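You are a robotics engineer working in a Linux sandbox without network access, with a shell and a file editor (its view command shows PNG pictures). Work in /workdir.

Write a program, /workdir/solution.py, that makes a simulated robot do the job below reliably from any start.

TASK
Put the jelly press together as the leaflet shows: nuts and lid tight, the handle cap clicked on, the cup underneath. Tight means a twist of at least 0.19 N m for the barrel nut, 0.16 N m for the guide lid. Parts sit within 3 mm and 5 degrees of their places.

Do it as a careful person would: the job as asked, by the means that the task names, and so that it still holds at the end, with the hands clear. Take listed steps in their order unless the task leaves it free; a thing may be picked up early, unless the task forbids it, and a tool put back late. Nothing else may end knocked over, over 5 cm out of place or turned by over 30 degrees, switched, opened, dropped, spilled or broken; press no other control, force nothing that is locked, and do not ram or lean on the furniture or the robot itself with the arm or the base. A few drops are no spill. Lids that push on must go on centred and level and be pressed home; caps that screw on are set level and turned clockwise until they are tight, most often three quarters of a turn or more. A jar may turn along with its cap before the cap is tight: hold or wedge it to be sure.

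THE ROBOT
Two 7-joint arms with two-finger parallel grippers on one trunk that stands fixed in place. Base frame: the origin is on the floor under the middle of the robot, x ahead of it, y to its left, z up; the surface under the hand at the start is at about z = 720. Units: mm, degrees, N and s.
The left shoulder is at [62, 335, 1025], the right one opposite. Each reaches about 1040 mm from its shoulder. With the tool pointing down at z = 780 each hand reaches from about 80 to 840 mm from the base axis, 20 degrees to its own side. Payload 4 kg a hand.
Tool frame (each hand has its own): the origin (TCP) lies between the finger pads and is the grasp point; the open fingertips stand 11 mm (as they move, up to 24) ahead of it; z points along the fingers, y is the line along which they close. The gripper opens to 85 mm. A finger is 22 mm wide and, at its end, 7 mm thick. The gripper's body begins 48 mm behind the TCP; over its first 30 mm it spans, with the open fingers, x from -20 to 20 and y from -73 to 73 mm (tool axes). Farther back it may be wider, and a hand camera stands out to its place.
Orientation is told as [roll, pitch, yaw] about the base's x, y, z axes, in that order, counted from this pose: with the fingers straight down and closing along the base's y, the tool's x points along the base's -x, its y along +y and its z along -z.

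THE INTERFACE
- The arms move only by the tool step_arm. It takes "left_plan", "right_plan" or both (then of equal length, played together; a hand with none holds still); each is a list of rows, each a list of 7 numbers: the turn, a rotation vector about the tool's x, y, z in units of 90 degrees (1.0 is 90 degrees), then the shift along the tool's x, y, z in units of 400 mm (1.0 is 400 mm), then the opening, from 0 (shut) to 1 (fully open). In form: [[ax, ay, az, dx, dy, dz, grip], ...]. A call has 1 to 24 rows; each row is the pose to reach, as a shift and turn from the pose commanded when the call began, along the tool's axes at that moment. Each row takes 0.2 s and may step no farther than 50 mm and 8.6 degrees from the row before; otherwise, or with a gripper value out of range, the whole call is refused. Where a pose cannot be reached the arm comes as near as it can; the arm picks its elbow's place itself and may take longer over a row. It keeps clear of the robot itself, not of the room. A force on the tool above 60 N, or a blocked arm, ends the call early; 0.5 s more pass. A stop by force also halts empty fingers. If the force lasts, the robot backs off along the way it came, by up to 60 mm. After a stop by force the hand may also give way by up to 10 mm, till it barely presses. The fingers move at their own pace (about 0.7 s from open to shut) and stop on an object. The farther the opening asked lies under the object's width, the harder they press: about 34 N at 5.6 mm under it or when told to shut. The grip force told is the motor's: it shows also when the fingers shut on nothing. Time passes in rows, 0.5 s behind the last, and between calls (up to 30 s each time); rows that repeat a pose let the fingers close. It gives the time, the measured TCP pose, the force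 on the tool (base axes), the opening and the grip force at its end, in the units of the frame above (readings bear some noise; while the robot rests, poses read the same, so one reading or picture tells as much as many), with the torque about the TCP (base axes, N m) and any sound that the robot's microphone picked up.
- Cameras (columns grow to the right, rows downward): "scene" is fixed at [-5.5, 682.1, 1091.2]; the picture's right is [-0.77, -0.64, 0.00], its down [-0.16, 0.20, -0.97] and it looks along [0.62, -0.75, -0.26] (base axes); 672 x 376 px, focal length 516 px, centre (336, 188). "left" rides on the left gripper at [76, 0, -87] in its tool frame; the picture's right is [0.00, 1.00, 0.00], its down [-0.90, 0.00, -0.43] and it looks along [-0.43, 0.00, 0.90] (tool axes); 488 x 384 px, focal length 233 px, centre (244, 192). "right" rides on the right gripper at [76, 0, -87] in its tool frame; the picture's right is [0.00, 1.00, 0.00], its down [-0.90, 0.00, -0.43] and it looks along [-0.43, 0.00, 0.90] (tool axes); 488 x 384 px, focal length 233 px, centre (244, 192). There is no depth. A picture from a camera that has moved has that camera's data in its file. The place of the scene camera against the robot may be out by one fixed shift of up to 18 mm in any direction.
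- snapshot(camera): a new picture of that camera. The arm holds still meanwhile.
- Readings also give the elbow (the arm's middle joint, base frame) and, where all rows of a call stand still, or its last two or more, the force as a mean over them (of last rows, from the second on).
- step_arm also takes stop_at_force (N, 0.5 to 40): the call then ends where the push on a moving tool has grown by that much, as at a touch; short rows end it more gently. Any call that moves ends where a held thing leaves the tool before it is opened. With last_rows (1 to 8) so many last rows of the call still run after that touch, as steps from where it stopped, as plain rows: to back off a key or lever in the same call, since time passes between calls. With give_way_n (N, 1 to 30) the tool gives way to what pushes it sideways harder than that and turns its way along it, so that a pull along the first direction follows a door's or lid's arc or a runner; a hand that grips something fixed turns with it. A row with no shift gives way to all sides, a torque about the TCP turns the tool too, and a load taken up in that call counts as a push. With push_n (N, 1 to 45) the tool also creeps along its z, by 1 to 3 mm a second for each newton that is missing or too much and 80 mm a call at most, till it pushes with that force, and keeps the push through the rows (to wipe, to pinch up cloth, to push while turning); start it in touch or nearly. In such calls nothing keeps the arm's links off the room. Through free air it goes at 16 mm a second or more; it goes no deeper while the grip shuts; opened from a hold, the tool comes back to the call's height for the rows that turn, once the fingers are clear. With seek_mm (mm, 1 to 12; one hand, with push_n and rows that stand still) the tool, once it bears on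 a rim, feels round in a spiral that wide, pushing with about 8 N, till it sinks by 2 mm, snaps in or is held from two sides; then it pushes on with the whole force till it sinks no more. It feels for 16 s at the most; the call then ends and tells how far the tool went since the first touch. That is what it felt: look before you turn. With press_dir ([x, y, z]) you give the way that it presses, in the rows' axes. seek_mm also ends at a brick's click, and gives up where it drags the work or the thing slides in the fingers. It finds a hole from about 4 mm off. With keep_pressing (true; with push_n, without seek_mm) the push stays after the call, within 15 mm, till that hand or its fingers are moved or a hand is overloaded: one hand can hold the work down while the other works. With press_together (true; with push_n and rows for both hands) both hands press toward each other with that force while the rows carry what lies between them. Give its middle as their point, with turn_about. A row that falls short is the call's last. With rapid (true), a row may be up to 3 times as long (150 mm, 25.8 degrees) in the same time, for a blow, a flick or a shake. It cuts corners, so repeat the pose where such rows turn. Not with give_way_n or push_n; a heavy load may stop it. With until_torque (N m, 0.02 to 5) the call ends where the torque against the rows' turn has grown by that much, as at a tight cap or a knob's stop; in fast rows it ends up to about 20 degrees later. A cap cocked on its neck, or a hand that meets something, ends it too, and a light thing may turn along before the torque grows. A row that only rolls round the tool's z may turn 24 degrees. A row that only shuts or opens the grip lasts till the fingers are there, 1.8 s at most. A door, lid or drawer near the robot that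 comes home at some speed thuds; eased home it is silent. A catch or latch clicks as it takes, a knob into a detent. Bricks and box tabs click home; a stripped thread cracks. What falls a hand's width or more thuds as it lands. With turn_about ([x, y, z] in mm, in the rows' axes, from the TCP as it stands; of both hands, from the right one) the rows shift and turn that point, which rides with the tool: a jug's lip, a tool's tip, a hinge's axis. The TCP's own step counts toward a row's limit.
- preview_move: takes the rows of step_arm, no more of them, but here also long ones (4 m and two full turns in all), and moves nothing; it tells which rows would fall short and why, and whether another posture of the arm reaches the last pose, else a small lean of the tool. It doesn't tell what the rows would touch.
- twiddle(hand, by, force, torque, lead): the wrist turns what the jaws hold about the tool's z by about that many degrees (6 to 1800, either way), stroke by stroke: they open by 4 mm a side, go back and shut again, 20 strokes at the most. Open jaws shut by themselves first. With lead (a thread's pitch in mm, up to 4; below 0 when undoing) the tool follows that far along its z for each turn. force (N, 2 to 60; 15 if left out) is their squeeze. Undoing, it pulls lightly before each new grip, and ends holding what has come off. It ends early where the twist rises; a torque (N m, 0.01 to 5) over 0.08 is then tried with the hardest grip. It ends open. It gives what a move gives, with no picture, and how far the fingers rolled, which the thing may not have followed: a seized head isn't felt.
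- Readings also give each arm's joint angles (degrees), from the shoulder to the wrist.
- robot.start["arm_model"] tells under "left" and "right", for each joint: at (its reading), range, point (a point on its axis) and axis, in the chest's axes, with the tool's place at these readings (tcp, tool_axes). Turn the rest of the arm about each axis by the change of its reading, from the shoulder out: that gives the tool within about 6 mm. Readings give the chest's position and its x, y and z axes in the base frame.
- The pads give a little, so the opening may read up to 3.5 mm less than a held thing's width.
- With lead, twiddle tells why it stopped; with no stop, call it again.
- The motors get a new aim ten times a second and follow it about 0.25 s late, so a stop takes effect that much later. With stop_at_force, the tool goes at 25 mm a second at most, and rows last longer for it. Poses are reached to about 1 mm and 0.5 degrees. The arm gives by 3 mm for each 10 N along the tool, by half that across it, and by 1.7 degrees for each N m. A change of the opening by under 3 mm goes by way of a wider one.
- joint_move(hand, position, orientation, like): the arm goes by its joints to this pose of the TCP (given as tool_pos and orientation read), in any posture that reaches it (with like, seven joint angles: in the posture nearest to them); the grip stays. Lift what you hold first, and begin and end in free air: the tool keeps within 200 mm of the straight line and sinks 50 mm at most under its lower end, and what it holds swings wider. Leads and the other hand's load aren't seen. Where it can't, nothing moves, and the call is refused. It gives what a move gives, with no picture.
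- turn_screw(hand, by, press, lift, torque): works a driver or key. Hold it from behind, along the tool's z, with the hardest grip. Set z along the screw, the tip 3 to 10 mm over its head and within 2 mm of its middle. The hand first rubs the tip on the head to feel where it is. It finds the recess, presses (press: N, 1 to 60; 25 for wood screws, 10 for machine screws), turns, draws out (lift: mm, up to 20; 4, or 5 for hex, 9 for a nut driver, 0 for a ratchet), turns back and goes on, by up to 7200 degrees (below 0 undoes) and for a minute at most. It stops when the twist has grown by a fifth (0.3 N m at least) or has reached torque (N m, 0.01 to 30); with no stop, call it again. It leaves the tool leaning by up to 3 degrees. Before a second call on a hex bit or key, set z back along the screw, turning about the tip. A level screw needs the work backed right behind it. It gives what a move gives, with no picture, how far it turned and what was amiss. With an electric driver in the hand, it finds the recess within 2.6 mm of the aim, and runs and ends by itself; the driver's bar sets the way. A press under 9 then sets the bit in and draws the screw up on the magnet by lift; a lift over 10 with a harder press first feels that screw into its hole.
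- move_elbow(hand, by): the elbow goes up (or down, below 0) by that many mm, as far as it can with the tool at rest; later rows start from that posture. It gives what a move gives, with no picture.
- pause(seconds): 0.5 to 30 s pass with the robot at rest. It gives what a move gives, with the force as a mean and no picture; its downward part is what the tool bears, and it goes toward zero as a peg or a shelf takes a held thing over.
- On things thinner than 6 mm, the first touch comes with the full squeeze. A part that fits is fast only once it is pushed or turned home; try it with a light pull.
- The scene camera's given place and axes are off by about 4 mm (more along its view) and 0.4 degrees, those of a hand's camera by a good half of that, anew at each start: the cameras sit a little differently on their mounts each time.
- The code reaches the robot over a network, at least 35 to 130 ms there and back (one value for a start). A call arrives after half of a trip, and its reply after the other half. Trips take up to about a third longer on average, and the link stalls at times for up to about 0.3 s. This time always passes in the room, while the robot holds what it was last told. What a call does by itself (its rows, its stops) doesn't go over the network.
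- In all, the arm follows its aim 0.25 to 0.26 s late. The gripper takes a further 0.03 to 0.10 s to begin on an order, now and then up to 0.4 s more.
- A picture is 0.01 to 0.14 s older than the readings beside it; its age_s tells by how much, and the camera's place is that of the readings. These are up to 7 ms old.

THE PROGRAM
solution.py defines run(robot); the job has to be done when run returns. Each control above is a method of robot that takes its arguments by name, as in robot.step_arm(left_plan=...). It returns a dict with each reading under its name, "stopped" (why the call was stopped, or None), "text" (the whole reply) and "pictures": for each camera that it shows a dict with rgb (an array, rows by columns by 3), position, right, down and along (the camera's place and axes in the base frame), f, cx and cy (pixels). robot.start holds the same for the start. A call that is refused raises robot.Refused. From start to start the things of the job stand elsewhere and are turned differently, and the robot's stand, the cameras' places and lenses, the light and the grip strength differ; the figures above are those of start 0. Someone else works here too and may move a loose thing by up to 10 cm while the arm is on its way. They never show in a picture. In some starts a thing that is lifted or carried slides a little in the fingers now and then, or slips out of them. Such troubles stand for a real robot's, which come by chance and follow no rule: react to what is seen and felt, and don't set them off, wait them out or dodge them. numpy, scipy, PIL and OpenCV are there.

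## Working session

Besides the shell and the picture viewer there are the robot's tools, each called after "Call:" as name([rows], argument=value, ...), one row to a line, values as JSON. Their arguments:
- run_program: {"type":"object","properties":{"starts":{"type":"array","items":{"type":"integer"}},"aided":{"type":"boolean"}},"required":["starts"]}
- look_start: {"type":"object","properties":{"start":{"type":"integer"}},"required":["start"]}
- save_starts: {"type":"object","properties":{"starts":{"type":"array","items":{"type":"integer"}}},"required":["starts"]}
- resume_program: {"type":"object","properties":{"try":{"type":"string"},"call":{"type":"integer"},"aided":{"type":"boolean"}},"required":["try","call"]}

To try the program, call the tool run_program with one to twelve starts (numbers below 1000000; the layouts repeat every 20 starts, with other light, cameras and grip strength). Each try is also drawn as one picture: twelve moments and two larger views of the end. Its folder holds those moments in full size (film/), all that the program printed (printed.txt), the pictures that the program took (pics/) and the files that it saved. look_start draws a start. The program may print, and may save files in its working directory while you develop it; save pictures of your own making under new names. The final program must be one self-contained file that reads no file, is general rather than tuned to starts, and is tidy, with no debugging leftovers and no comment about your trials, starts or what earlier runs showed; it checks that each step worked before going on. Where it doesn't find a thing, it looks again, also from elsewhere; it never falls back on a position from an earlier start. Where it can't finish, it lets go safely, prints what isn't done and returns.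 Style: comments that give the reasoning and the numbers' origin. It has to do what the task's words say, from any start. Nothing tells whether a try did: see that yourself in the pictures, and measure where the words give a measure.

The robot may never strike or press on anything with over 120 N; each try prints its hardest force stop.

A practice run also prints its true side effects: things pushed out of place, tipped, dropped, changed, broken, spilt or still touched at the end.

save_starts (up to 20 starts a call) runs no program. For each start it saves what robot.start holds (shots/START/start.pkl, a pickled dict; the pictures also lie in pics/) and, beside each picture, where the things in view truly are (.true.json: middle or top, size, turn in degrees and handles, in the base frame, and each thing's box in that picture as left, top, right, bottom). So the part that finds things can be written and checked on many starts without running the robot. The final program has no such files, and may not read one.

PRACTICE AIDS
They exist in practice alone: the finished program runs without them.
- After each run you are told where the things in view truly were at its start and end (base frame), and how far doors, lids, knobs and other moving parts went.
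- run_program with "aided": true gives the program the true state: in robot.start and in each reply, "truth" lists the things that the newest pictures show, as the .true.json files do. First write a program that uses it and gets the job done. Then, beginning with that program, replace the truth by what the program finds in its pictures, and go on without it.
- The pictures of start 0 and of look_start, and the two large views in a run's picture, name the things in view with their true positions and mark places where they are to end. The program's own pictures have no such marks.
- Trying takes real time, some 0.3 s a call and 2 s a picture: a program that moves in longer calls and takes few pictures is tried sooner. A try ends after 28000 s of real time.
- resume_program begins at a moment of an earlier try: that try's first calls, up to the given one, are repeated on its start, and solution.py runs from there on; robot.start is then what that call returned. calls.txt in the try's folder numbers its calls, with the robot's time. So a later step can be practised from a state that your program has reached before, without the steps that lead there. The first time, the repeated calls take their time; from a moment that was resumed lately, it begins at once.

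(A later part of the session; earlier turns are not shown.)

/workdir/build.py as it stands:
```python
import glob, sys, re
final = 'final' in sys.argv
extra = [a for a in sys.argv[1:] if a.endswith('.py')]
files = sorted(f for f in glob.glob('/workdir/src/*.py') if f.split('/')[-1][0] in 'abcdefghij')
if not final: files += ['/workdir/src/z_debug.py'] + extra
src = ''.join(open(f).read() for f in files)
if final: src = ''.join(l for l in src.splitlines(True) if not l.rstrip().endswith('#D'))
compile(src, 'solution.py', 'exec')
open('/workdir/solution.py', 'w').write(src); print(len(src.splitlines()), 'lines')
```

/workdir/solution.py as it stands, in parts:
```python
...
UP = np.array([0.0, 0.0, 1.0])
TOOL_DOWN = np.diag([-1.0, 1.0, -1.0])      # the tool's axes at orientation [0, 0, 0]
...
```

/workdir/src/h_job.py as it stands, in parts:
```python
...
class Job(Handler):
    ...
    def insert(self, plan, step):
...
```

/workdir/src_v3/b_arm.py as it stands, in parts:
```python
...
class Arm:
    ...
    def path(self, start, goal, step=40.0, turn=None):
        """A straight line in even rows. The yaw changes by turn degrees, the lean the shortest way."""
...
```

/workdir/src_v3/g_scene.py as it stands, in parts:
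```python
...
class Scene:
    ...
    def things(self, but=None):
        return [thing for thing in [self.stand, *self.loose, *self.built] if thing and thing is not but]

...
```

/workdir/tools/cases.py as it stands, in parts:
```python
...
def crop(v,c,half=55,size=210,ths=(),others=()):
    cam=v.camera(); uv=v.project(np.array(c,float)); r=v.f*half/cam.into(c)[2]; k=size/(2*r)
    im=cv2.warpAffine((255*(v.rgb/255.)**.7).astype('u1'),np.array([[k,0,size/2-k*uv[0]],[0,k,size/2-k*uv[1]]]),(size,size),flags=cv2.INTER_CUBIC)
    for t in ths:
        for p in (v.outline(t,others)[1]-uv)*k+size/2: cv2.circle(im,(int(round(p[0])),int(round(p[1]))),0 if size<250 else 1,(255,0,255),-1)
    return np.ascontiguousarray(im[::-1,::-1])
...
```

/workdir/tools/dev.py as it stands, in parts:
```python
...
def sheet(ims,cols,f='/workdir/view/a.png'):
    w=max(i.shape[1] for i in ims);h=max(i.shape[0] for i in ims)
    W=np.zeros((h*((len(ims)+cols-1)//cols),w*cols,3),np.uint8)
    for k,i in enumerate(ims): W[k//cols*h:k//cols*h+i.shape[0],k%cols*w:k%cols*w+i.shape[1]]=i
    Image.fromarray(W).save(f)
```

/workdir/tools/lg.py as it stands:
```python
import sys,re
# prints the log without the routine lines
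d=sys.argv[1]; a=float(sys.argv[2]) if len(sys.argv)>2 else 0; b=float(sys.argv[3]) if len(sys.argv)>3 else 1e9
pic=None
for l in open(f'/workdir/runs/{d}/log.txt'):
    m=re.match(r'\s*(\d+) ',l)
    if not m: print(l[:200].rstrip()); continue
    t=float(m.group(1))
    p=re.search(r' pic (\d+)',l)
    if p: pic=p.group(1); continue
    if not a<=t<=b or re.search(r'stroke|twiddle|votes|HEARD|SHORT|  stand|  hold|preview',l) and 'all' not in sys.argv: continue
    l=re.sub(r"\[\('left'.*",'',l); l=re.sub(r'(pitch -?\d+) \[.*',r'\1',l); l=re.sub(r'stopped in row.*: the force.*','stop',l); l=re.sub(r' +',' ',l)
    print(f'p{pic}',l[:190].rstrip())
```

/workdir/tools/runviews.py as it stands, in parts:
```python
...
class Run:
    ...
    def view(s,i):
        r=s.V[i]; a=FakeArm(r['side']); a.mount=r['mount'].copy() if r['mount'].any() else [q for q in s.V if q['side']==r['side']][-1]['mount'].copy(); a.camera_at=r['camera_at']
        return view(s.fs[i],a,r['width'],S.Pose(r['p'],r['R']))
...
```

```bash
cd /workdir && grep -n "TROUBLE reaching" runs/023_start{0,2,4,7,9,3}/log.txt | cut -c1-330; ls runs/023_start0 runs/023_start0/film; sed -n 1,200p runs/023_start0/calls.txt | cut -c1-200 | sed -n 55,90p
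```

```text
runs/023_start0/log.txt:45:  245 TROUBLE reaching for the barrel: stopped in row 14 (left hand): the force on the tool changed by as much as was asked; the commanded pose now lies on the row's line, as far along as the tool got [('left', array([527.5, 233.1, 771.1]), 62.5), ('right', array([ 440.3, -479.2, 1080.9]), 85.1)]
runs/023_start0/log.txt:52:  272 TROUBLE reaching for the barrel: stopped in row 13 (left hand): the force on the tool changed by as much as was asked; the commanded pose now lies on the row's line, as far along as the tool got [('left', array([525.5, 231.6, 787.8]), 62.3), ('right', array([ 440.3, -479.2, 1080.9]), 85.1)]
runs/023_start0/log.txt:70:  376 TROUBLE reaching for the barrel: stopped in row 14 (left hand): the force on the tool changed by as much as was asked; the commanded pose now lies on the row's line, as far along as the tool got [('left', array([528.4, 233.1, 770.7]), 62.2), ('right', array([ 440. , -480.3, 1079.2]), 85.1)]
runs/023_start0/log.txt:77:  402 TROUBLE reaching for the barrel: stopped in row 14 (left hand): the force on the tool changed by as much as was asked; the commanded pose now lies on the row's line, as far along as the tool got [('left', array([523. , 219.1, 792. ]), 62.2), ('right', array([ 440.1, -480.3, 1079.2]), 85.1)]
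runs/023_start0/log.txt:84:  438 TROUBLE reaching for the barrel: stopped in row 14 (left hand): the force on the tool changed by as much as was asked; the commanded pose now lies on the row's line, as far along as the tool got [('left', array([526.4, 232.7, 770.4]), 62.2), ('right', array([ 440. , -480.3, 1079.1]), 85.1)]
runs/023_start2/log.txt:85:  508 TROUBLE reaching for the barrel: stopped in row 14 (left hand): the force on the tool changed by as much as was asked; the commanded pose now lies on the row's line, as far along as the tool got [('left', array([570.8, 279.3, 771.6]), 62.7), ('right', array([ 439.8, -479.8, 1080.4]), 85.3)]
runs/023_start2/log.txt:104:  614 TROUBLE reaching for the barrel: stopped in row 14 (left hand): the force on the tool changed by as much as was asked; the commanded pose now lies on the row's line, as far along as the tool got [('left', array([573. , 277. , 773.8]), 53.2), ('right', array([ 439.1, -479.9, 1080.2]), 85.3)]
runs/023_start2/log.txt:112:  644 TROUBLE reaching for the barrel: stopped in row 14 (left hand): the force on the tool changed by as much as was asked; the commanded pose now lies on the row's line, as far along as the tool got [('left', array([573.7, 276.7, 771.7]), 61.9), ('right', array([ 439.2, -479.8, 1080.2]), 85.3)]
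runs/023_start4/log.txt:45:  235 TROUBLE reaching for the barrel: stopped in row 15 (left hand): the force on the tool changed by as much as was asked; the commanded pose now lies on the row's line, as far along as the tool got [('left', array([551.7, 157.7, 762.3]), 62.4), ('right', array([ 440.7, -480.5, 1079.6]), 85.2)]
runs/023_start4/log.txt:52:  261 TROUBLE reaching for the barrel: stopped in row 12 (left hand): the force on the tool changed by as much as was asked; the commanded pose now lies on the row's line, as far along as the tool got [('left', array([551.2, 156.9, 797. ]), 62.3), ('right', array([ 440.6, -480.6, 1079.5]), 85.2)]
runs/023_start4/log.txt:70:  365 TROUBLE reaching for the barrel: stopped in row 15 (left hand): the force on the tool changed by as much as was asked; the commanded pose now lies on the row's line, as far along as the tool got [('left', array([551.1, 158.6, 762.5]), 62.5), ('right', array([ 439.1, -480.4, 1078.8]), 85.2)]
runs/023_start4/log.txt:77:  392 TROUBLE reaching for the barrel: stopped in row 11 (left hand): the force on the tool changed by as much as was asked; the commanded pose now lies on the row's line, as far along as the tool got [('left', array([552. , 157. , 797.5]), 62.4), ('right', array([ 439.1, -480.5, 1078.8]), 85.2)]
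runs/023_start4/log.txt:84:  428 TROUBLE reaching for the barrel: stopped in row 15 (left hand): the force on the tool changed by as much as was asked; the commanded pose now lies on the row's line, as far along as the tool got [('left', array([552.7, 159. , 763.1]), 62.5), ('right', array([ 439.1, -480.4, 1078.8]), 85.2)]
runs/023_start7/log.txt:63:  348 TROUBLE reaching for the barrel: stopped in row 15 (left hand): the force on the tool changed by as much as was asked; the commanded pose now lies on the row's line, as far along as the tool got [('left', array([552.9, 207.9, 759.9]), 62.4), ('right', array([ 439.2, -479.1, 1081. ]), 85.4)]
runs/023_start7/log.txt:81:  448 TROUBLE reaching for the barrel: stopped in row 15 (left hand): the force on the tool changed by as much as was asked; the commanded pose now lies on the row's line, as far along as the tool got [('left', array([552.4, 207.2, 759.3]), 62.2), ('right', array([ 439. , -479.4, 1080. ]), 85.4)]
runs/023_start7/log.txt:88:  483 TROUBLE reaching for the barrel: stopped in row 13 (left hand): the force on the tool changed by as much as was asked; the commanded pose now lies on the row's line, as far along as the tool got [('left', array([552.1, 210.1, 780.9]), 62.5), ('right', array([ 439. , -479.4, 1080. ]), 85.4)]
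runs/023_start7/log.txt:96:  530 TROUBLE reaching for the barrel: stopped in row 15 (left hand): the force on the tool changed by as much as was asked; the commanded pose now lies on the row's line, as far along as the tool got [('left', array([552.4, 206.8, 759.4]), 62.3), ('right', array([ 439. , -479.3, 1080. ]), 85.4)]
runs/023_start9/log.txt:70:  394 TROUBLE reaching for the barrel: stopped in row 13 (left hand): the force on the tool changed by as much as was asked; the commanded pose now lies on the row's line, as far along as the tool got [('left', array([363.6,  56.9, 771.7]), 62.5), ('right', array([ 442.1, -479.8, 1080.1]), 85.1)]
runs/023_start9/log.txt:78:  433 TROUBLE reaching for the barrel: stopped in row 14 (left hand): the force on the tool changed by as much as was asked; the commanded pose now lies on the row's line, as far along as the tool got [('left', array([366.8,  56.8, 771.6]), 62.6), ('right', array([ 442.1, -479.8, 1080.1]), 85.1)]
runs/023_start9/log.txt:97:  539 TROUBLE reaching for the barrel: stopped in row 14 (right hand): the force on the tool changed by as much as was asked; the commanded pose now lies on the row's line, as far along as the tool got [('left', array([ 439.2,  480. , 1080.6]), 85.2), ('right', array([365.9,  57.8, 771.6]), 62.3)]
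runs/023_start9/log.txt:105:  575 TROUBLE reaching for the barrel: stopped in row 14 (right hand): the force on the tool changed by as much as was asked; the commanded pose now lies on the row's line, as far along as the tool got [('left', array([ 439.1,  480. , 1080.6]), 85.2), ('right', array([365.6,  56.5, 771.5]), 62.4)]
runs/023_start9/log.txt:113:  605 TROUBLE reaching for the barrel: stopped in row 14 (right hand): the force on the tool changed by as much as was asked; the commanded pose now lies on the row's line, as far along as the tool got [('left', array([ 439.2,  480. , 1080.6]), 85.2), ('right', array([366.9,  56.8, 771.7]), 62.5)]
runs/023_start3/log.txt:161:  824 TROUBLE reaching for the basket: stopped in row 12 (left hand): the force on the tool changed by as much as was asked; the commanded pose now lies on the row's line, as far along as the tool got [('left', array([541.7, 256.3, 792.4]), 55.4), ('right', array([ 440.7, -479.6, 1079.8]), 84.8)]
runs/023_start3/log.txt:168:  857 TROUBLE reaching for the basket: stopped in row 12 (left hand): the force on the tool changed by as much as was asked; the commanded pose now lies on the row's line, as far along as the tool got [('left', array([541.4, 258.3, 789.5]), 54.8), ('right', array([ 440.7, -479.6, 1079.8]), 84.8)]
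runs/023_start3/log.txt:186:  950 TROUBLE reaching for the basket: stopped in row 13 (left hand): the force on the tool changed by as much as was asked; the commanded pose now lies on the row's line, as far along as the tool got [('left', array([542.8, 257. , 786. ]), 54.8), ('right', array([ 440.9, -480.3, 1080.7]), 84.8)]
runs/023_start3/log.txt:195:  984 TROUBLE reaching for the basket: stopped in row 13 (left hand): the force on the tool changed by as much as was asked; the commanded pose now lies on the row's line, as far along as the tool got [('left', array([541.5, 257.8, 786.5]), 55.1), ('right', array([ 440.9, -480.4, 1080.7]), 84.8)]
runs/023_start3/log.txt:202: 1011 TROUBLE reaching for the basket: stopped in row 13 (left hand): the force on the tool changed by as much as was asked; the commanded pose now lies on the row's line, as far along as the tool got [('left', array([541.7, 257.7, 782.2]), 55.3), ('right', array([ 440.9, -480.3, 1080.7]), 84.8)]
runs/023_start0:
calls.txt
film
film.png
log.txt
pics
printed.txt
solution.py
views.pkl

runs/023_start0/film:
00_0s.png
01_20s.png
02_45s.png
03_66s.png
04_87s.png
05_124s.png
06_180s.png
07_230s.png
08_273s.png
09_333s.png
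10_396s.png
11_456s.png
55 124.7 s step_arm
56 125.5 s step_arm
57 126.2 s step_arm
58 127.0 s step_arm
59 127.1 s snapshot
60 128.8 s step_arm
61 131.4 s step_arm
62 132.8 s step_arm
63 134.2 s step_arm
64 135.4 s step_arm
65 136.2 s step_arm
66 139.0 s step_arm
67 139.1 s snapshot
68 140.0 s step_arm
69 143.9 s step_arm
70 144.0 s snapshot
71 144.9 s step_arm
72 148.7 s step_arm
73 148.7 s snapshot
74 179.5 s step_arm
75 184.9 s step_arm
76 188.3 s step_arm
77 188.3 s snapshot
78 189.2 s step_arm
79 192.4 s step_arm
80 192.5 s snapshot
81 193.4 s step_arm
82 196.4 s step_arm
83 196.5 s snapshot
84 197.3 s step_arm
85 200.3 s step_arm
86 200.4 s snapshot
87 230.4 s preview_move
88 231.3 s step_arm
89 236.7 s step_arm
90 237.9 s step_arm
```

```bash
cd /workdir && for s in 2 4 7 9; do echo == $s; python3 tools/lg.py 023_start$s 96 | grep -v "found \(basket\|bar \|nut\|lid\|cup\|cap\|plunger\)" | cut -c1-170 | head -22; done; cat tools/dev.py
```

```text
== 2
p12  111 sees barrel 0.5 [-0.1 -0. 0. ] err[0.1 0.1 0. ] yaw-0.4
p13  119 sees barrel 0.49 [-0.2 -0.8 0. ] err[-0.1 -0.7 0. ] yaw-0.2
p13  121 grip 49.2 23.6 [-0.5 0. 58.2]
p13  125 DROP barrel 4 of 13 from [-110. 39. 137.]
p13  125 TROUBLE dropped
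p16  145 seated barrel 0.07 like 0.17 [-0.1 0. 72. ] -0.2 err[ -46.2 -135.7 72. ] yaw-55.6
p16  145 found barrel 0.51 [534. 210. 720.] axis [0. 0. 1.] err[0.4 0.1 0. ] yaw-0.3 next [(0.35, [0.0, 0.0, -1.0])]
p20  197 found barrel 0.6 [533. 210. 720.] axis [0. 0. 1.] err[-0.6 -0.1 0. ] yaw-0.3 next [(0.31, [0.0, 0.0, -1.0])]
p20  197 barrel left at [533. 210. 720.] yaw 101 to 46 pitch 0
p21  233 sees barrel 0.56 [0.5 0.1 0. ] err[-0.1 -0. 0. ] yaw-0.1
p22  243 sees barrel 0.42 [-0.5 0.1 0. ] err[-0.5 0.1 0. ] yaw1.0
p22  244 grip 49.8 24.3 [-0.6 0. 57.4]
p22  249 DROP barrel 8 of 15 from [-75. 26. 137.]
p22  249 TROUBLE dropped
p25  263 seated barrel 0.07 like 0.09 [-0.3 -0. 71.9] -0.2 err[ -83.2 -206.5 76.9] yaw-84.7 tilt90
p25  263 found barrel 0.43 [573. 311. 744.] axis [-0.1 -0.99 0. ] err[-0.8 0.4 -0.6] yaw89.0 tilt90 next [(0.37, [0.0, 1.0, 0.0])]
p29  315 gone plunger 0.19 err[ 0.5 -0.4 0.5]
p29  315 found barrel 0.34 [573. 311. 744.] axis [-0.09 -1. 0. ] err[-0.2 0.4 -0.6] yaw89.9 tilt90 next [(0.28, [0.1, 1.0, 0.0])]
p33  380 stand [0.65, 0.36, 0.34, 0.35] [487.51837421 73.83781984 720. ] -89.18350305260304
p41  430 stand 0.66 err[-0.4 0.2 0.5] yaw-0.4 [array([-1.27, 0.68, 9.92, -0.03, 0.2 , 0.1 ]), array([-0.96, 3.14, -0.6 , -0.1 , 0. , 0.18])]
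p45  482 aside barrel left [451. 256. 754.] 25
p45  482 barrel left at [573. 311. 744.] yaw -95 to -155 pitch 0
== 4
p12  107 sees barrel 0.53 [ 0.2 -0.2 0. ] err[0.5 0.3 0. ] yaw-0.1
p13  116 sees barrel 0.46 [-0.4 0. 0. ] err[0.2 0.4 0. ] yaw-0.2
p13  118 grip 48.7 22.7 [-0. 0. 58.]
p13  123 DROP barrel 10 of 16 from [-55. 16. 137.]
p13  123 TROUBLE dropped
p16  139 seated barrel 0.05 like 0.16 [-0. -0.1 72. ] -0.5 err[-109.1 -115. 77. ] yaw-84.6 tilt90
p16  139 found barrel 0.38 [547. 103. 744.] axis [0.1 0.99 0. ] err[ 1.1 -0.5 -0.6] yaw-89.7 tilt90 next [(0.33, [-0.1, -1.0, 0.0])]
p20  191 found barrel 0.4 [546. 103. 744.] axis [0.12 0.99 0. ] err[ 0.4 -0.3 -0.6] yaw89.2 tilt90 next [(0.27, [-0.1, -1.0, 0.0])]
p20  191 barrel left at [546. 103. 744.] yaw 83 to -157 pitch 45
p21  228 sees barrel 0.58 [0.3 0.4 0. ] err[ 0.4 0.1 -0.6] yaw89.6 tilt90
p21  235 TROUBLE reaching for the barrel: stop
p24  249 barrel left at [546. 103. 744.] yaw -96 to 84 pitch -45
p25  255 sees barrel 0.5 [-0.6 -1.2 0. ] err[-0.1 -1.1 -0.6] yaw89.5 tilt90
p25  261 TROUBLE reaching for the barrel: stop
p29  295 stand [0.7, 0.33, 0.41, 0.34] [439.99576149 17.99848169 720. ] -90.00699586937336
p37  345 stand 0.68 err[-0. -0.1 0.5] yaw-0.0 [array([ 0.66, 0.96, 0.2 , -0.06, 0.13, 0.04]), array([ 3.24, 2.12, -0.11, -0.13, -0.14, 0.11])]
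p37  345 barrel left at [545. 102. 744.] yaw 84 to -156 pitch 45
p38  358 sees barrel 0.58 [-0.1 1.6 0. ] err[-0.5 0.5 -0.6] yaw90.0 tilt90
p38  365 TROUBLE reaching for the barrel: stop
p41  380 barrel left at [545. 104. 744.] yaw -96 to 84 pitch -45
p42  386 sees barrel 0.5 [ 0.3 -1.7 0. ] err[-0. -1.2 -0.6] yaw89.6 tilt90
p42  392 TROUBLE reaching for the barrel: stop
== 7
p12  110 sees barrel 0.58 [-0.4 -0.3 0. ] err[-0.3 0.6 0. ] yaw0.5
p13  116 sees barrel 0.54 [-0. -0.6 0. ] err[-0.3 -0. 0. ] yaw0.7
p13  118 grip 48.9 37.2 [ 0.4 0. 57.8]
p13  120 DROP barrel 1 of 13 from [-164. 44. 64.]
p13  120 TROUBLE dropped
p16  137 seated barrel 0.02 like 0.03 [-0.1 0.1 72. ] 0.2 err[ -42.9 -161.6 72. ] yaw-66.8
p16  137 found barrel 0.58 [534. 181. 720.] axis [0. 0. 1.] err[0.6 0.9 0. ] yaw-0.4 next [(0.4, [0.0, 0.0, -1.0])]
p20  189 found barrel 0.58 [534. 180. 720.] axis [0. 0. 1.] err[0.6 0.3 0. ] yaw-0.6 next [(0.36, [0.0, 0.0, -1.0])]
p20  189 barrel left at [534. 180. 720.] yaw -69 to -135 pitch 0
p21  222 sees barrel 0.51 [0.3 0.6 0. ] err[0.9 0.9 0. ] yaw-0.1
p22  229 sees barrel 0.55 [-0.8 -0.5 0. ] err[0.2 0.4 0. ] yaw0.1
p22  230 grip 49.5 36.6 [-0.5 0. 57.6]
p22  234 DROP barrel 6 of 13 from [-81. 22. 137.]
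p22  234 TROUBLE dropped
p25  255 seated barrel 0.04 like 0.08 [-0. -0. 71.9] -0.2 err[ -65. -164.7 76.9] yaw86.9 tilt90
p25  255 found barrel 0.34 [557. 153. 744.] axis [-0.08 1. 0. ] err[-0.2 0.3 -0.6] yaw1.4 tilt90 next [(0.28, [0.1, -1.0, 0.0])]
p29  307 found barrel 0.34 [556. 153. 744.] axis [-0.06 1. 0. ] err[-0.5 -0.2 -0.6] yaw-89.6 tilt90 next [(0.24, [0.0, -1.0, 0.0])]
p29  307 barrel left at [556. 153. 744.] yaw -87 to 93 pitch -45
p30  341 sees barrel 0.42 [0.7 0.4 0. ] err[-0.5 0.1 -0.6] yaw-88.2 tilt90
p30  348 TROUBLE reaching for the barrel: stop
p34  384 stand [0.68, 0.37, 0.34, 0.38] [489.81793624 18.10739847 720. ] -89.98901247103204
p42  433 stand 0.69 err[0. 0.3 0.5] yaw-0.0 [array([-0.88, 1.87, -0.25, 0.09, -0.16, 0.01]), array([ 1.18, 0.24, 1.87, -0.09, -0.01, 0.18])]
== 9
p12  110 sees barrel 0.47 [ 0. -0.2 0. ] err[ 0.5 -0.3 0. ] yaw0.0
p13  117 sees barrel 0.55 [-0.3 -0.7 0. ] err[ 0.2 -0.9 0. ] yaw-0.3
p13  119 grip 49.2 42.0 [-0.7 0. 58.5]
p13  124 DROP barrel 11 of 14 from [-14. 1. 137.]
p13  124 TROUBLE dropped
p16  143 gone bar 0.03 err[104.8 33.7 0. ] yaw66.1
p16  143 seated barrel 0.06 like 0.16 [-0. -0. 72.] 0.7 err[130.5 76.5 77. ] yaw-27.4 tilt90
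p20  194 gone plunger 0.1 err[-3.9 14. 0.5]
p20  194 found barrel 0.4 [339. 38. 744.] axis [0.79 0.62 0. ] err[-0.1 0. -0.6] yaw-1.0 tilt90 next [(0.32, [-0.8, -0.6, 0.0])]
p20  232 untwisted left [ 440.2 480.7 1079.5] [-19.6 13.4 3.2 84.8 -1.1 81.9 -67. ]
p24  266 stand [0.67, 0.32, 0.36, 0.36] [493.41438162 132.51798786 720. ] -79.16941345627767
p32  318 stand 0.67 err[-0.8 -0.5 0.5] yaw-0.2 [array([ 0.49, 1.02, 1.04, -0.18, 0.01, -0. ]), array([ 1.54, -0.71, 0.04, -0.1 , -0.11, -0.26])]
p36  370 aside barrel left [309. 116. 754.] 128
p36  370 barrel left at [339. 38. 744.] yaw -142 to -142 pitch 0
p37  387 sees barrel 0.55 [0.3 0.2 0. ] err[ 0.2 0.2 -0.6] yaw-1.1 tilt90
p37  394 TROUBLE reaching for the barrel: stop
p40  412 aside barrel left [309. 116. 754.] 128
p40  412 barrel left at [340. 38. 744.] yaw 38 to 38 pitch 0
p41  426 sees barrel 0.5 [ 1.1 -1.1 0. ] err[-0. 0.5 0.4] yaw-0.0 tilt90
p41  433 TROUBLE reaching for the barrel: stop
p45  463 stand [0.67, 0.33, 0.36, 0.38] [493.39978662 132.33762689 720. ] -79.20162132427639
p53  513 stand 0.67 err[-0.7 -0.6 0.5] yaw-0.1 [array([ 0.22, 0.75, 0.96, -0.21, 0.07, -0.08]), array([ 1.27, -1.1 , 0.07, -0.17, -0.02, -0.27])]
import sys,glob,json,pickle,re,time,types
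import numpy as np, cv2
from PIL import Image
np.set_printoptions(suppress=True,linewidth=200)
def load(parts='abcdefghijz'):
    m=types.ModuleType('sol'); sys.modules['sol']=m; src=''.join(open(f).read() for f in sorted(glob.glob('/workdir/src/*.py')) if f.split('/')[-1][0] in parts)
    exec(compile(src,'sol','exec'),m.__dict__); return m
S=load()
class FakeArm:
    def __init__(s,side): s.side=side; s.mount=np.zeros(6); s.camera_at=np.array([75.7,0,-87.4]); s.width=85.; s.pose=None
NOM=S.Pose((75.6,0,-87.3),np.array([[0,1,0],[-.9028,0,-.43],[-.43,0,.9028]]).T)
def pic(f):
    j=json.load(open(f[:-4]+'.json')); j['rgb']=np.array(Image.open(f).convert('RGB')); return j
def view(f,arm,width=85.,tool=None):
    j=pic(f); cam=S.Pose(j['position'],S.Rot.from_matrix(np.array([j['right'],j['down'],j['along']]).T).as_matrix())
    arm.pose=tool or cam@NOM.inv(); arm.width=width; v=S.View(j,arm); v.name=f.split('/')[-1]; return v
KIND={'press stand':'stand','catch cup':'cup','press barrel':'barrel','pierced basket':'basket','plunger':'plunger','handle bar':'bar','barrel nut':'nut','guide lid':'lid','handle cap':'cap'}
def things(truth):
    out=[]
    for t in truth:
        if t['name'] in KIND:
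            k=KIND[t['name']]; P=S.upright(*t['centre'][:2],t['foot_top_z'][0],t['yaw'])
            P=S.Pose(P.out({'stand':(0,-10,0),'cup':(0,26.7,0)}.get(k,(0,0,0))),P.R)
            if not any(o.kind==k and S.norm(o.pose.p-P.p)<5 for o in out): out.append(S.Thing(k,P))
    return out
def survey(s,run='011'):
    d=f'/workdir/runs/{run}_start{s}'; arms={k:FakeArm(k) for k in('left','right')}
    L=[l for l in open(d+'/log.txt') if l.startswith(('far','near','ring'))]
    fs=[f for f in sorted(glob.glob(d+'/pics/*.png')) if '000_' not in f]; V=[]
    for l,f in zip(L,fs):
        a=[np.array(x.split(),float) for x in re.findall(r'\[(.*?)\]',l)]
        V.append(view(f,arms[l.split()[1]],tool=S.Pose(a[0],S.Rot.from_euler('xyz',a[1],degrees=True).as_matrix()@S.TOOL_DOWN)))
    return V,arms,pickle.load(open(d+'/truth.pkl','rb'))
STARTS=[0,1,3,5,9,11,12,13,14,16,18,19]
def draw(v,ths,sc=2,crop=None,others=None,mask=False,size=None):
    uvs=[v.outline(t,ths if others is None else others)[1] for t in ths]; uv=np.vstack(uvs)
    lo,hi=np.array([0,0]),np.array([488,384])
    if crop and len(uv): lo=np.maximum(uv.min(0)-crop,0).astype(int);hi=np.minimum(uv.max(0)+crop,hi).astype(int)
    if size: sc=size/max(hi-lo)
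    im=(255*(v.rgb/255.)**.7)
    if mask: im[...,2]+=(1-v.free)*70
    im=cv2.resize(im.clip(0,255).astype('u1')[lo[1]:hi[1],lo[0]:hi[0]],None,fx=sc,fy=sc,interpolation=cv2.INTER_CUBIC)
    for p in (uv-lo+.5)*sc-.5: cv2.circle(im,(int(round(p[0])),int(round(p[1]))),1,(255,0,255),-1)
    return np.ascontiguousarray(im[::-1,::-1])
def sheet(ims,cols,f='/workdir/view/a.png'):
    w=max(i.shape[1] for i in ims);h=max(i.shape[0] for i in ims)
    W=np.zeros((h*((len(ims)+cols-1)//cols),w*cols,3),np.uint8)
    for k,i in enumerate(ims): W[k//cols*h:k//cols*h+i.shape[0],k%cols*w:k%cols*w+i.shape[1]]=i
    Image.fromarray(W).save(f)
```

```bash
cd /workdir && cat > /tmp/v.py <<'E'
import sys; sys.path.insert(0,'/workdir/tools')
from cases import *
ims=[]
for s,idx in ((0,(18,21,25)),(4,(18,21,25))):
    r=Run(f'023_start{s}')
    for i in idx:
        v=r.view(i); th=[t for t in r.things(21) if t.kind=='barrel']
        ims.append(crop(v,th[0].middle,110,420,th))
    print([t for t in r.V[21]['truth'] if 'barrel' in t['name'] and 'nut' not in t['name']])
sheet(ims,3)
E
OMP_NUM_THREADS=1 python3 /tmp/v.py
```

```text
[{'name': 'press barrel', 'centre': [517.0, 193.0, 745.0], 'size': [154.0, 49.0, 60.0], 'yaw': -14.0, 'tilt': 90, 'foot_top_z': [709.0, 781.0]}]
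[{'name': 'press barrel', 'centre': [549.0, 133.0, 745.0], 'size': [154.0, 49.0, 60.0], 'yaw': 174.0, 'tilt': 90, 'foot_top_z': [705.0, 785.0]}]
```

View /workdir/view/a.png

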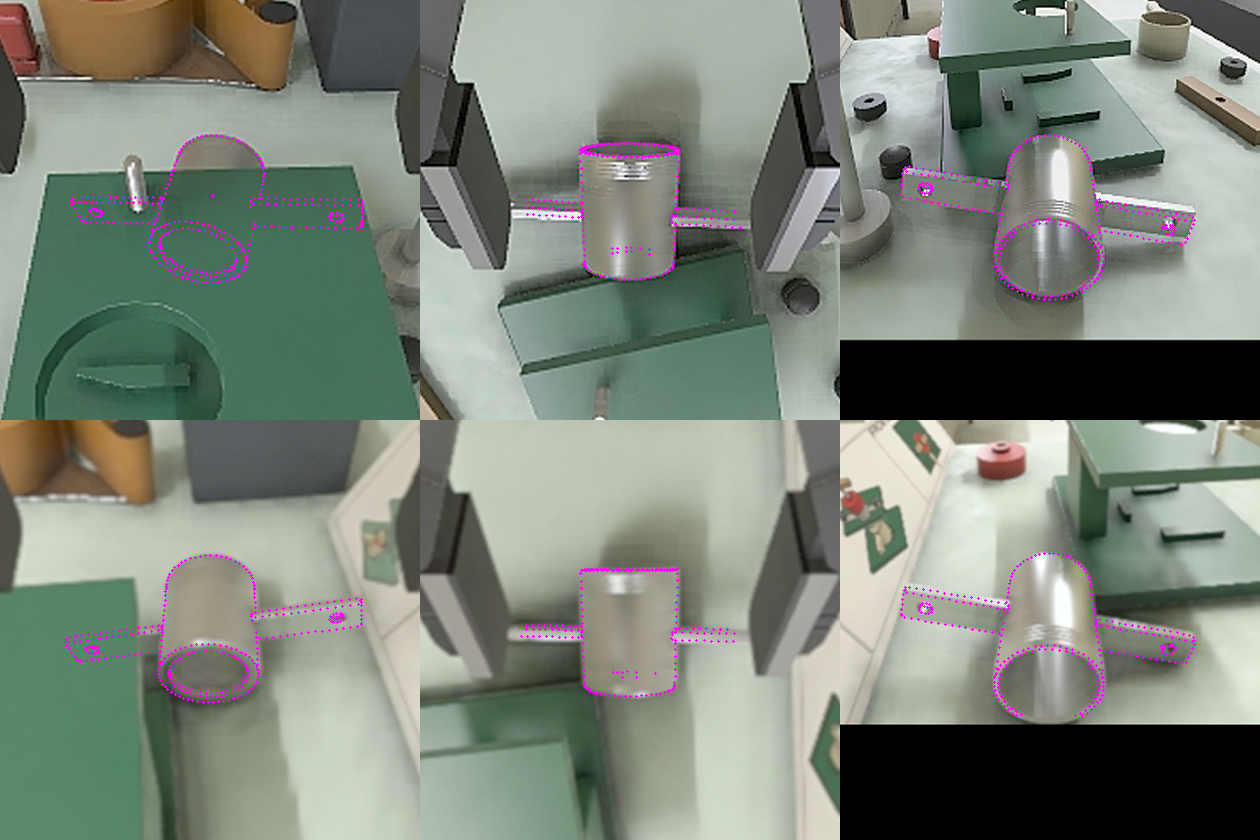

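View /workdir/runs/023_start0/film.png

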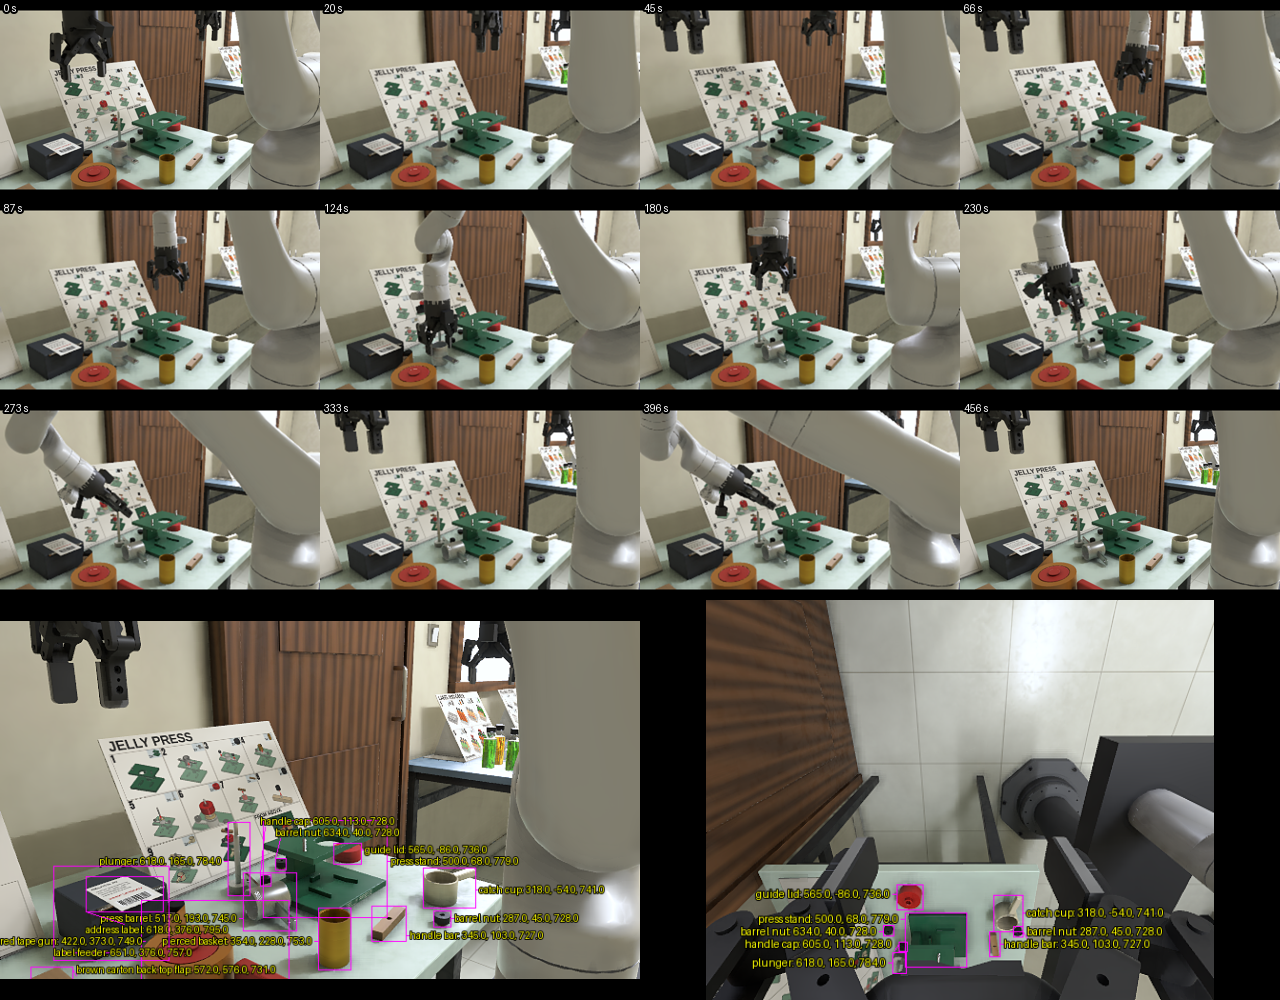

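```bash
cd /workdir && grep -c . runs/023_start0/calls.txt; awk '$2>230 && $2<275' runs/023_start0/calls.txt; grep -h "pitch -\?[3-6][0-9]" -A4 runs/022_start*/log.txt runs/021_start*/log.txt runs/020_start*/log.txt runs/023_start1[234]/log.txt | grep -v " pic " | cut -c1-110 | head -90; cat src/x_hand.py
```

```text
195
87 230.4 s preview_move
88 231.3 s step_arm
89 236.7 s step_arm
90 237.9 s step_arm
91 237.9 s snapshot
92 238.8 s step_arm
93 244.7 s step_arm
94 246.5 s step_arm
95 249.3 s step_arm
96 249.4 s snapshot
97 250.2 s step_arm
98 254.2 s step_arm
99 254.3 s snapshot
100 255.2 s step_arm
101 259.1 s step_arm
102 259.2 s snapshot
103 261.7 s preview_move
104 262.5 s step_arm
105 265.3 s step_arm
106 265.4 s snapshot
107 266.2 s step_arm
108 271.5 s step_arm
109 273.1 s step_arm
  540 basket right at [418. 379. 741.] yaw -129 to 111 pitch 37 [  6.4  14.4  37.2  85.9  -8.7  82.6 -59.1]
  552   sees basket 0.56 [-0.5 -0.3  0. ] err[-0.2  0.1  0. ] tilt90
  563   sees basket 0.49 [1.8 0.8 0. ] err[1.4 1.1 0. ] tilt90
--
  615 basket left at [482. 168. 787.] yaw -91 to -91 pitch 45 [ 31.5  30.2  43.1 108.  -37.8  56.2 -62. ]
  623   sees basket 0.55 [0.6 0.1 0. ] err[  86.4 -184.9   12.8] tilt90
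  634   sees basket 0.29 [ 0.1 -0.2  0. ] err[  86.5 -185.1   12.8] tilt90
--
  671 basket left at [486. 202. 741.] yaw -91 to -91 pitch 45 [ 16.7  27.4  21.1 105.6 -25.   51.9 -71. ]
  678   sees basket 0.66 [0.7 0.2 0. ] err[-0.3  0.5 -1. ] tilt90
  689   sees basket 0.52 [-0.7 -0.4  0. ] err[-0.6  0.1 -1. ] tilt90
--
  750 plunger right at [470. -77. 740.] yaw -94 to -4 pitch 59 [ 12.5  15.8  46.   85.8 -11.4  83.2 -56.2]
  757   out of sight
  768   sees plunger 0.55 [-0.5  0.1  0. ] err[-0.4  0.2 -0.7] tilt101
--
  371 cap left at [477. 155. 720.] yaw -105 to -123 pitch -30 [-18.9  13.4   3.5  84.7  -0.6  81.8 -67.2]
  378   sees cap 0.64 [-0.7 -0.2  0. ] err[-0.9 -0.1  0. ]
  386   sees cap 0.48 [1.  1.3 0. ] err[0.1 1.3 0. ]
--
  624 bar right at [ 441. -138.  720.] yaw -91 to -173 pitch 30 [ 45.5  45.   14.3  70.4 -11.   66.1 -18.6]
  629   sees bar 0.73 [0.2 0.4 0. ] err[0.1 0.  0. ] yaw-0.1
  635   sees bar 0.75 [-0.4  0.1  0. ] err[-0.3  0.1  0. ] yaw-0.1
--
  788 basket right at [539. 134. 741.] yaw -173 to 97 pitch 37 [  7.6  14.8  39.1  85.8  -9.4  82.8 -58.4]
  797   sees basket 0.56 [-0.2 -0.   0. ] err[-0.4  0.3 -0.5] tilt90
  807   sees basket 0.32 [ 0.2 -0.3  0. ] err[-0.2 -0.  -0.5] tilt90
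--
  943 basket right at [530. 145. 741.] yaw -172 to 98 pitch 37 [-16.9  13.1   6.3  85.1  -1.4  82.  -66.6]
  953   sees basket 0.58 [-0.1  0.4  0. ] err[-0.3  0.8 -0.4] tilt90
  964   sees basket 0.27 [ 0.1 -0.7  0. ] err[-0.1  0.1 -0.4] tilt90
--
 1196 plunger right at [427.  33. 740.] yaw -72 to -72 pitch -33 [-49.1  17.5 -38.6  83.1  11.1  83.3 -79.5]
 1206   sees plunger 0.53 [0.8 0.2 0. ] err[-0.1  0.1 -0.3] tilt98
 1216   sees plunger 0.49 [-1.  -0.6  0. ] err[ 0.  -0.1 -0.3] tilt98
--
 1478 plunger right at [554. 105. 740.] yaw -173 to 127 pitch 49 [ -69.1   38.5  -89.5   83.6   38.6   94.4 -1
 1488   sees plunger 0.64 [-0.1  0.1  0. ] err[-0.4  2.  -0.3] tilt98
 1497   sees plunger 0.49 [0.1 0.5 0. ] err[-0.1  0.5 -0.3] tilt98
--
 1728 lid left at [454. 142. 749.] yaw 42 to 72 pitch 45 [ 57.7  31.   63.1 128.6 -55.7  43.8 -87.3]
 1753   sees lid 0.74 [0.2 1.2 0. ] err[0.  1.4 0.9] tilt90
 1759   sees lid 0.65 [ 0.2 -0.4  0. ] err[0.2 1.  0.9] tilt90
--
  787 basket left at [523. 162. 741.] yaw 119 to 59 pitch 45 [ 19.4  27.1  17.3 105.8 -24.1  50.1 -78. ]
  796   sees basket 0.66 [ 0.3 -0.1  0. ] err[ 0.1 -0.5 -1. ] tilt90
  805   sees basket 0.69 [0.  0.2 0. ] err[-0.1 -0.4 -1. ] tilt90
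--
  918 basket right at [504. 186. 741.] yaw -178 to 92 pitch 45 [ -1.1  13.5  27.3  85.8  -6.4  82.1 -61.8]
  928   sees basket 0.55 [-0.1  0.   0. ] err[ 0.4  0.7 -1. ] tilt90
  938   sees basket 0.52 [ 0.  -0.5  0. ] err[ 0.4 -0.  -1. ] tilt90
--
  981 plunger left at [441.  81. 740.] yaw 44 to -166 pitch 49 [ -1.2  13.5  26.8  85.7  -6.1  82.2 -61.8]
  990   sees plunger 0.5 [-0.8  1.4  0. ] err[-0.3  1.2 -0.3] tilt98
  998   sees plunger 0.44 [ 1.1 -0.5  0. ] err[ 0.7  0.9 -0.3] tilt98
--
 1142 plunger right at [395.  39. 740.] yaw 126 to -144 pitch 49 [ -3.8  13.6  23.3  85.2  -5.3  82.4 -62.7]
 1151   sees plunger 0.62 [ 0.7 -0.1  0. ] err[ 0.4  0.5 -0.3] tilt98
 1161   sees plunger 0.46 [-1.6  0.1  0. ] err[-0.4  1.2 -0.3] tilt98
--
 1475 bar right at [373. -92. 720.] yaw 120 to 103 pitch 30 [ 63.   30.3  65.8 126.1 -50.1  52.9 -55.3]
 1491   sees bar 0.73 [0.2 0.1 0. ] err[0.8 0.3 0. ] yaw0.4
 1499   sees bar 0.73 [-0.2 -0.5  0. ] err[ 0.5 -0.1  0. ] yaw0.3
def run(robot):
    link = Link(robot); L = Arm(link, 'left'); A = Arm(link, 'right')
    def go(a, g, op=85):
        s = a.play(a.path(a.aim, g, 45, a.turn_to(g)), op); print(a.side, a.pose.p, a.reading('orientation'), a.width, s)
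    def snap(a): link.call('snapshot', camera=a.side)
    go(L, tool_pose((450, 230, 950), 90))
    R = tool_pose((0, 0, 0), 90, -55).R
    look = R @ np.array([-0.43, 0, 0.9025]) - 0.15 * (R @ np.array([-0.9025, 0, -0.43])); look /= norm(look)
    go(A, tool_pose((450, -150, 1050), 90))
    go(A, tool_pose(np.array([450, 230, 1040]) - look * 330 - R @ CAMERA_AT, 90, -55))
    for yaw, op in ((90, 85), (90, 50), (90, 20), (180, 85), (180, 20), (-90, 35)):
        go(L, tool_pose((450, 230, 950), yaw), op); L.grip(op); print(L.width); snap(A)
```

```bash
cd /workdir && cp solution.py /tmp/solution_inject.py && cat > src/x_probe.py <<'E'


def run(robot):
    robot.start  
    s = robot.start
    print({k: v for k, v in s.items() if k.startswith('left') or k in ('time', 'stopped')})
    for cam in ('left', 'scene'):
        robot.snapshot(camera=cam)
    r = robot.pause(seconds=1)
    print(r['text'][:900])
    R = Rot.from_euler('xyz', r['left_orientation'], degrees=True).as_matrix() @ TOOL_DOWN
    d = (-UP @ R)
    for k in range(4):
        r = robot.step_arm(left_plan=[[0, 0, 0, *(d * (i + 1) * 1.0 / 400).tolist(), 63 / 85] for i in range(4)], stop_at_force=12)
        print(r['left_tool_pos'], r['left_wrist_force'], r['left_wrist_torque'], r['left_gripper_width'], r['stopped'])
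    robot.snapshot(camera='left'); robot.snapshot(camera='scene')
E
python3 build.py src/x_probe.py
```

```text
1807 lines
```

Call:
resume_program(try="023_start0", call=93, aided=true)

```text
start 0: the program ran to its end; ended at 252 s after 9 calls; force stops 0; side effects: parcel label is still touched; tape gun is still touched; picture: runs/024_start0/film.png
truly, at the start (base frame, mm): press stand middle [500.0, 68.0, 779.0], turned -90.0 degrees; catch cup middle [318.0, -54.0, 741.0], turned -17.0 degrees; press barrel middle [525.0, 244.0, 750.0], turned -3.0 degrees; pierced basket middle [354.0, 228.0, 753.0], turned -80.0 degrees; plunger middle [614.0, 166.0, 784.0], turned 71.0 degrees; handle bar middle [345.0, 103.0, 727.0], turned -81.0 degrees; barrel nut middle [634.0, 40.0, 728.0], turned -12.0 degrees; barrel nut middle [287.0, 45.0, 728.0], turned -151.0 degrees; guide lid middle [565.0, -86.0, 736.0], turned 63.0 degrees; handle cap middle [605.0, 113.0, 728.0], turned 19.0 degrees; address label middle [618.0, 376.0, 795.0], turned -90.0 degrees; red tape gun middle [422.0, 373.0, 749.0], turned 2.0 degrees; label feeder middle [651.0, 376.0, 757.0], turned -90.0 degrees; brown carton right wall middle [447.0, 546.0, 724.0], turned to 2.0 degrees (shut 90.0, open 0.0); brown carton back wall middle [447.0, 576.0, 731.0], turned to 178.0 degrees (shut 90.0, open 0.0); brown carton back top flap middle [572.0, 576.0, 731.0], turned to 0.0 degrees (shut 90.0, open 0.0)
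truly, at the end (base frame, mm): press stand middle [500.0, 68.0, 779.0], turned -90.0 degrees; catch cup middle [318.0, -54.0, 741.0], turned -17.0 degrees; press barrel middle [517.0, 193.0, 745.0], turned -14.0 degrees; pierced basket middle [354.0, 228.0, 753.0], turned -80.0 degrees; plunger middle [618.0, 165.0, 784.0], turned 72.0 degrees; handle bar middle [345.0, 103.0, 727.0], turned -81.0 degrees; barrel nut middle [634.0, 40.0, 728.0], turned -12.0 degrees; barrel nut middle [287.0, 45.0, 728.0], turned -151.0 degrees; guide lid middle [565.0, -86.0, 736.0], turned 63.0 degrees; handle cap middle [605.0, 113.0, 728.0], turned 19.0 degrees; red tape gun middle [422.0, 373.0, 749.0], turned 2.0 degrees; address label middle [618.0, 376.0, 795.0], turned -90.0 degrees; label feeder middle [651.0, 376.0, 757.0], turned -90.0 degrees; leaflet middle [779.0, 74.0, 853.0], turned -89.0 degrees; brown carton back top flap middle [572.0, 576.0, 731.0], turned to 0.0 degrees (shut 90.0, open 0.0)
truly, parts that move: brown carton right wall turns from 90 (shut) to 0 (open) degrees: 2 at the start, 2 to 2 on the way, 2 at the end; brown carton back wall turns from 90 (shut) to 0 (open) degrees: 178 at the start, 178 to 178 on the way, 178 at the end; brown carton back top flap turns from 90 (shut) to 0 (open) degrees: 0 at the start, 0 to 0 on the way, 0 at the end; brown carton right bottom flap turns from 90 (shut) to 0 (open) degrees: -0 at the start, -0 to -0 on the way, -0 at the end; brown carton back bottom flap turns from 90 (shut) to 0 (open) degrees: 0 at the start, 0 to 0 on the way, 0 at the end
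{'stopped': "stopped in row 14 (left hand): the force on the tool changed by as much as was asked; the commanded pose now lies on the row's line, as far along as the tool got", 'time': 244.7, 'left_tool_pos': [527.3, 233.2, 771.0], 'left_orientation': [-0.2, 52.8, 76.1], 'left_wrist_force': [-0.1, 0.3, 1.1], 'left_wrist_torque': [0.11, -0.05, -0.01], 'left_gripper_width': 62.3, 'left_grasp_force': 0.1, 'left_joint angles': [-41.4, 75.8, -51.4, 83.4, 3.3, 58.1, 112.1], 'left_elbow': [360.3, 607.0, 1134.0], "left joints allow a turn about the tool's z of": [100.0, -340.0]}
time: 246.4
left_tool_pos: [526.9, 233.4, 771.3]
left_orientation: [-0.2, 52.8, 76.1]
left_wrist_force: [0.0, -1.6, 1.0]
left_mean force: [-0.11, -1.11, 0.95]
left_wrist_torque: [0.1, -0.06, -0.05]
left_gripper_width: 62.3
left_grasp_force: 0.1
left_joint angles: [-41.5, 75.8, -51.4, 83.4, 3.3, 58.2, 112.1]
left_elbow: [360.3, 607.0, 1134.0]
right_tool_pos: [440.3, -479.4, 1080.8]
right_orientation: [0.0, 0.3, 89.9]
right_wrist_force: [0.0, -1.3, -0.6]
right_mean force: [-0.38, 0.07, 0.0]
right_wrist_torque: [0.0, 0.0, 0.01]
right_gripper_width: 85.1
right_grasp_force: 0.0
right_joint angles: [15.4, 16.3, 50.0, 86.0, -12.2, 83.3, -55.3]
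right_elbow: [182.7, -306.0, 1427.2]
chest position: [0.1, -0.1, 1024.8]
chest axes: [[1.0, 0.0, 0.0], [0.0, 1.0, 0.0], [0.0, 0.0, 1.0]]
[527.0, 233.7, 768.6] [0.9, -0.5, 3.8] [0.5, -0.19, -0.04] 63.4 None
[527.7, 233.3, 766.0] [0.3, -0.9, 8.1] [0.9, -0.26, -0.07] 63.4 None
[527.6, 233.1, 763.7] [-0.5, -2.3, 10.3] [1.24, -0.46, -0.06] 63.4 None
[528.2, 232.9, 762.3] [-2.6, -2.1, 15.8] [1.66, -0.67, 0.14] 63.4 None
```

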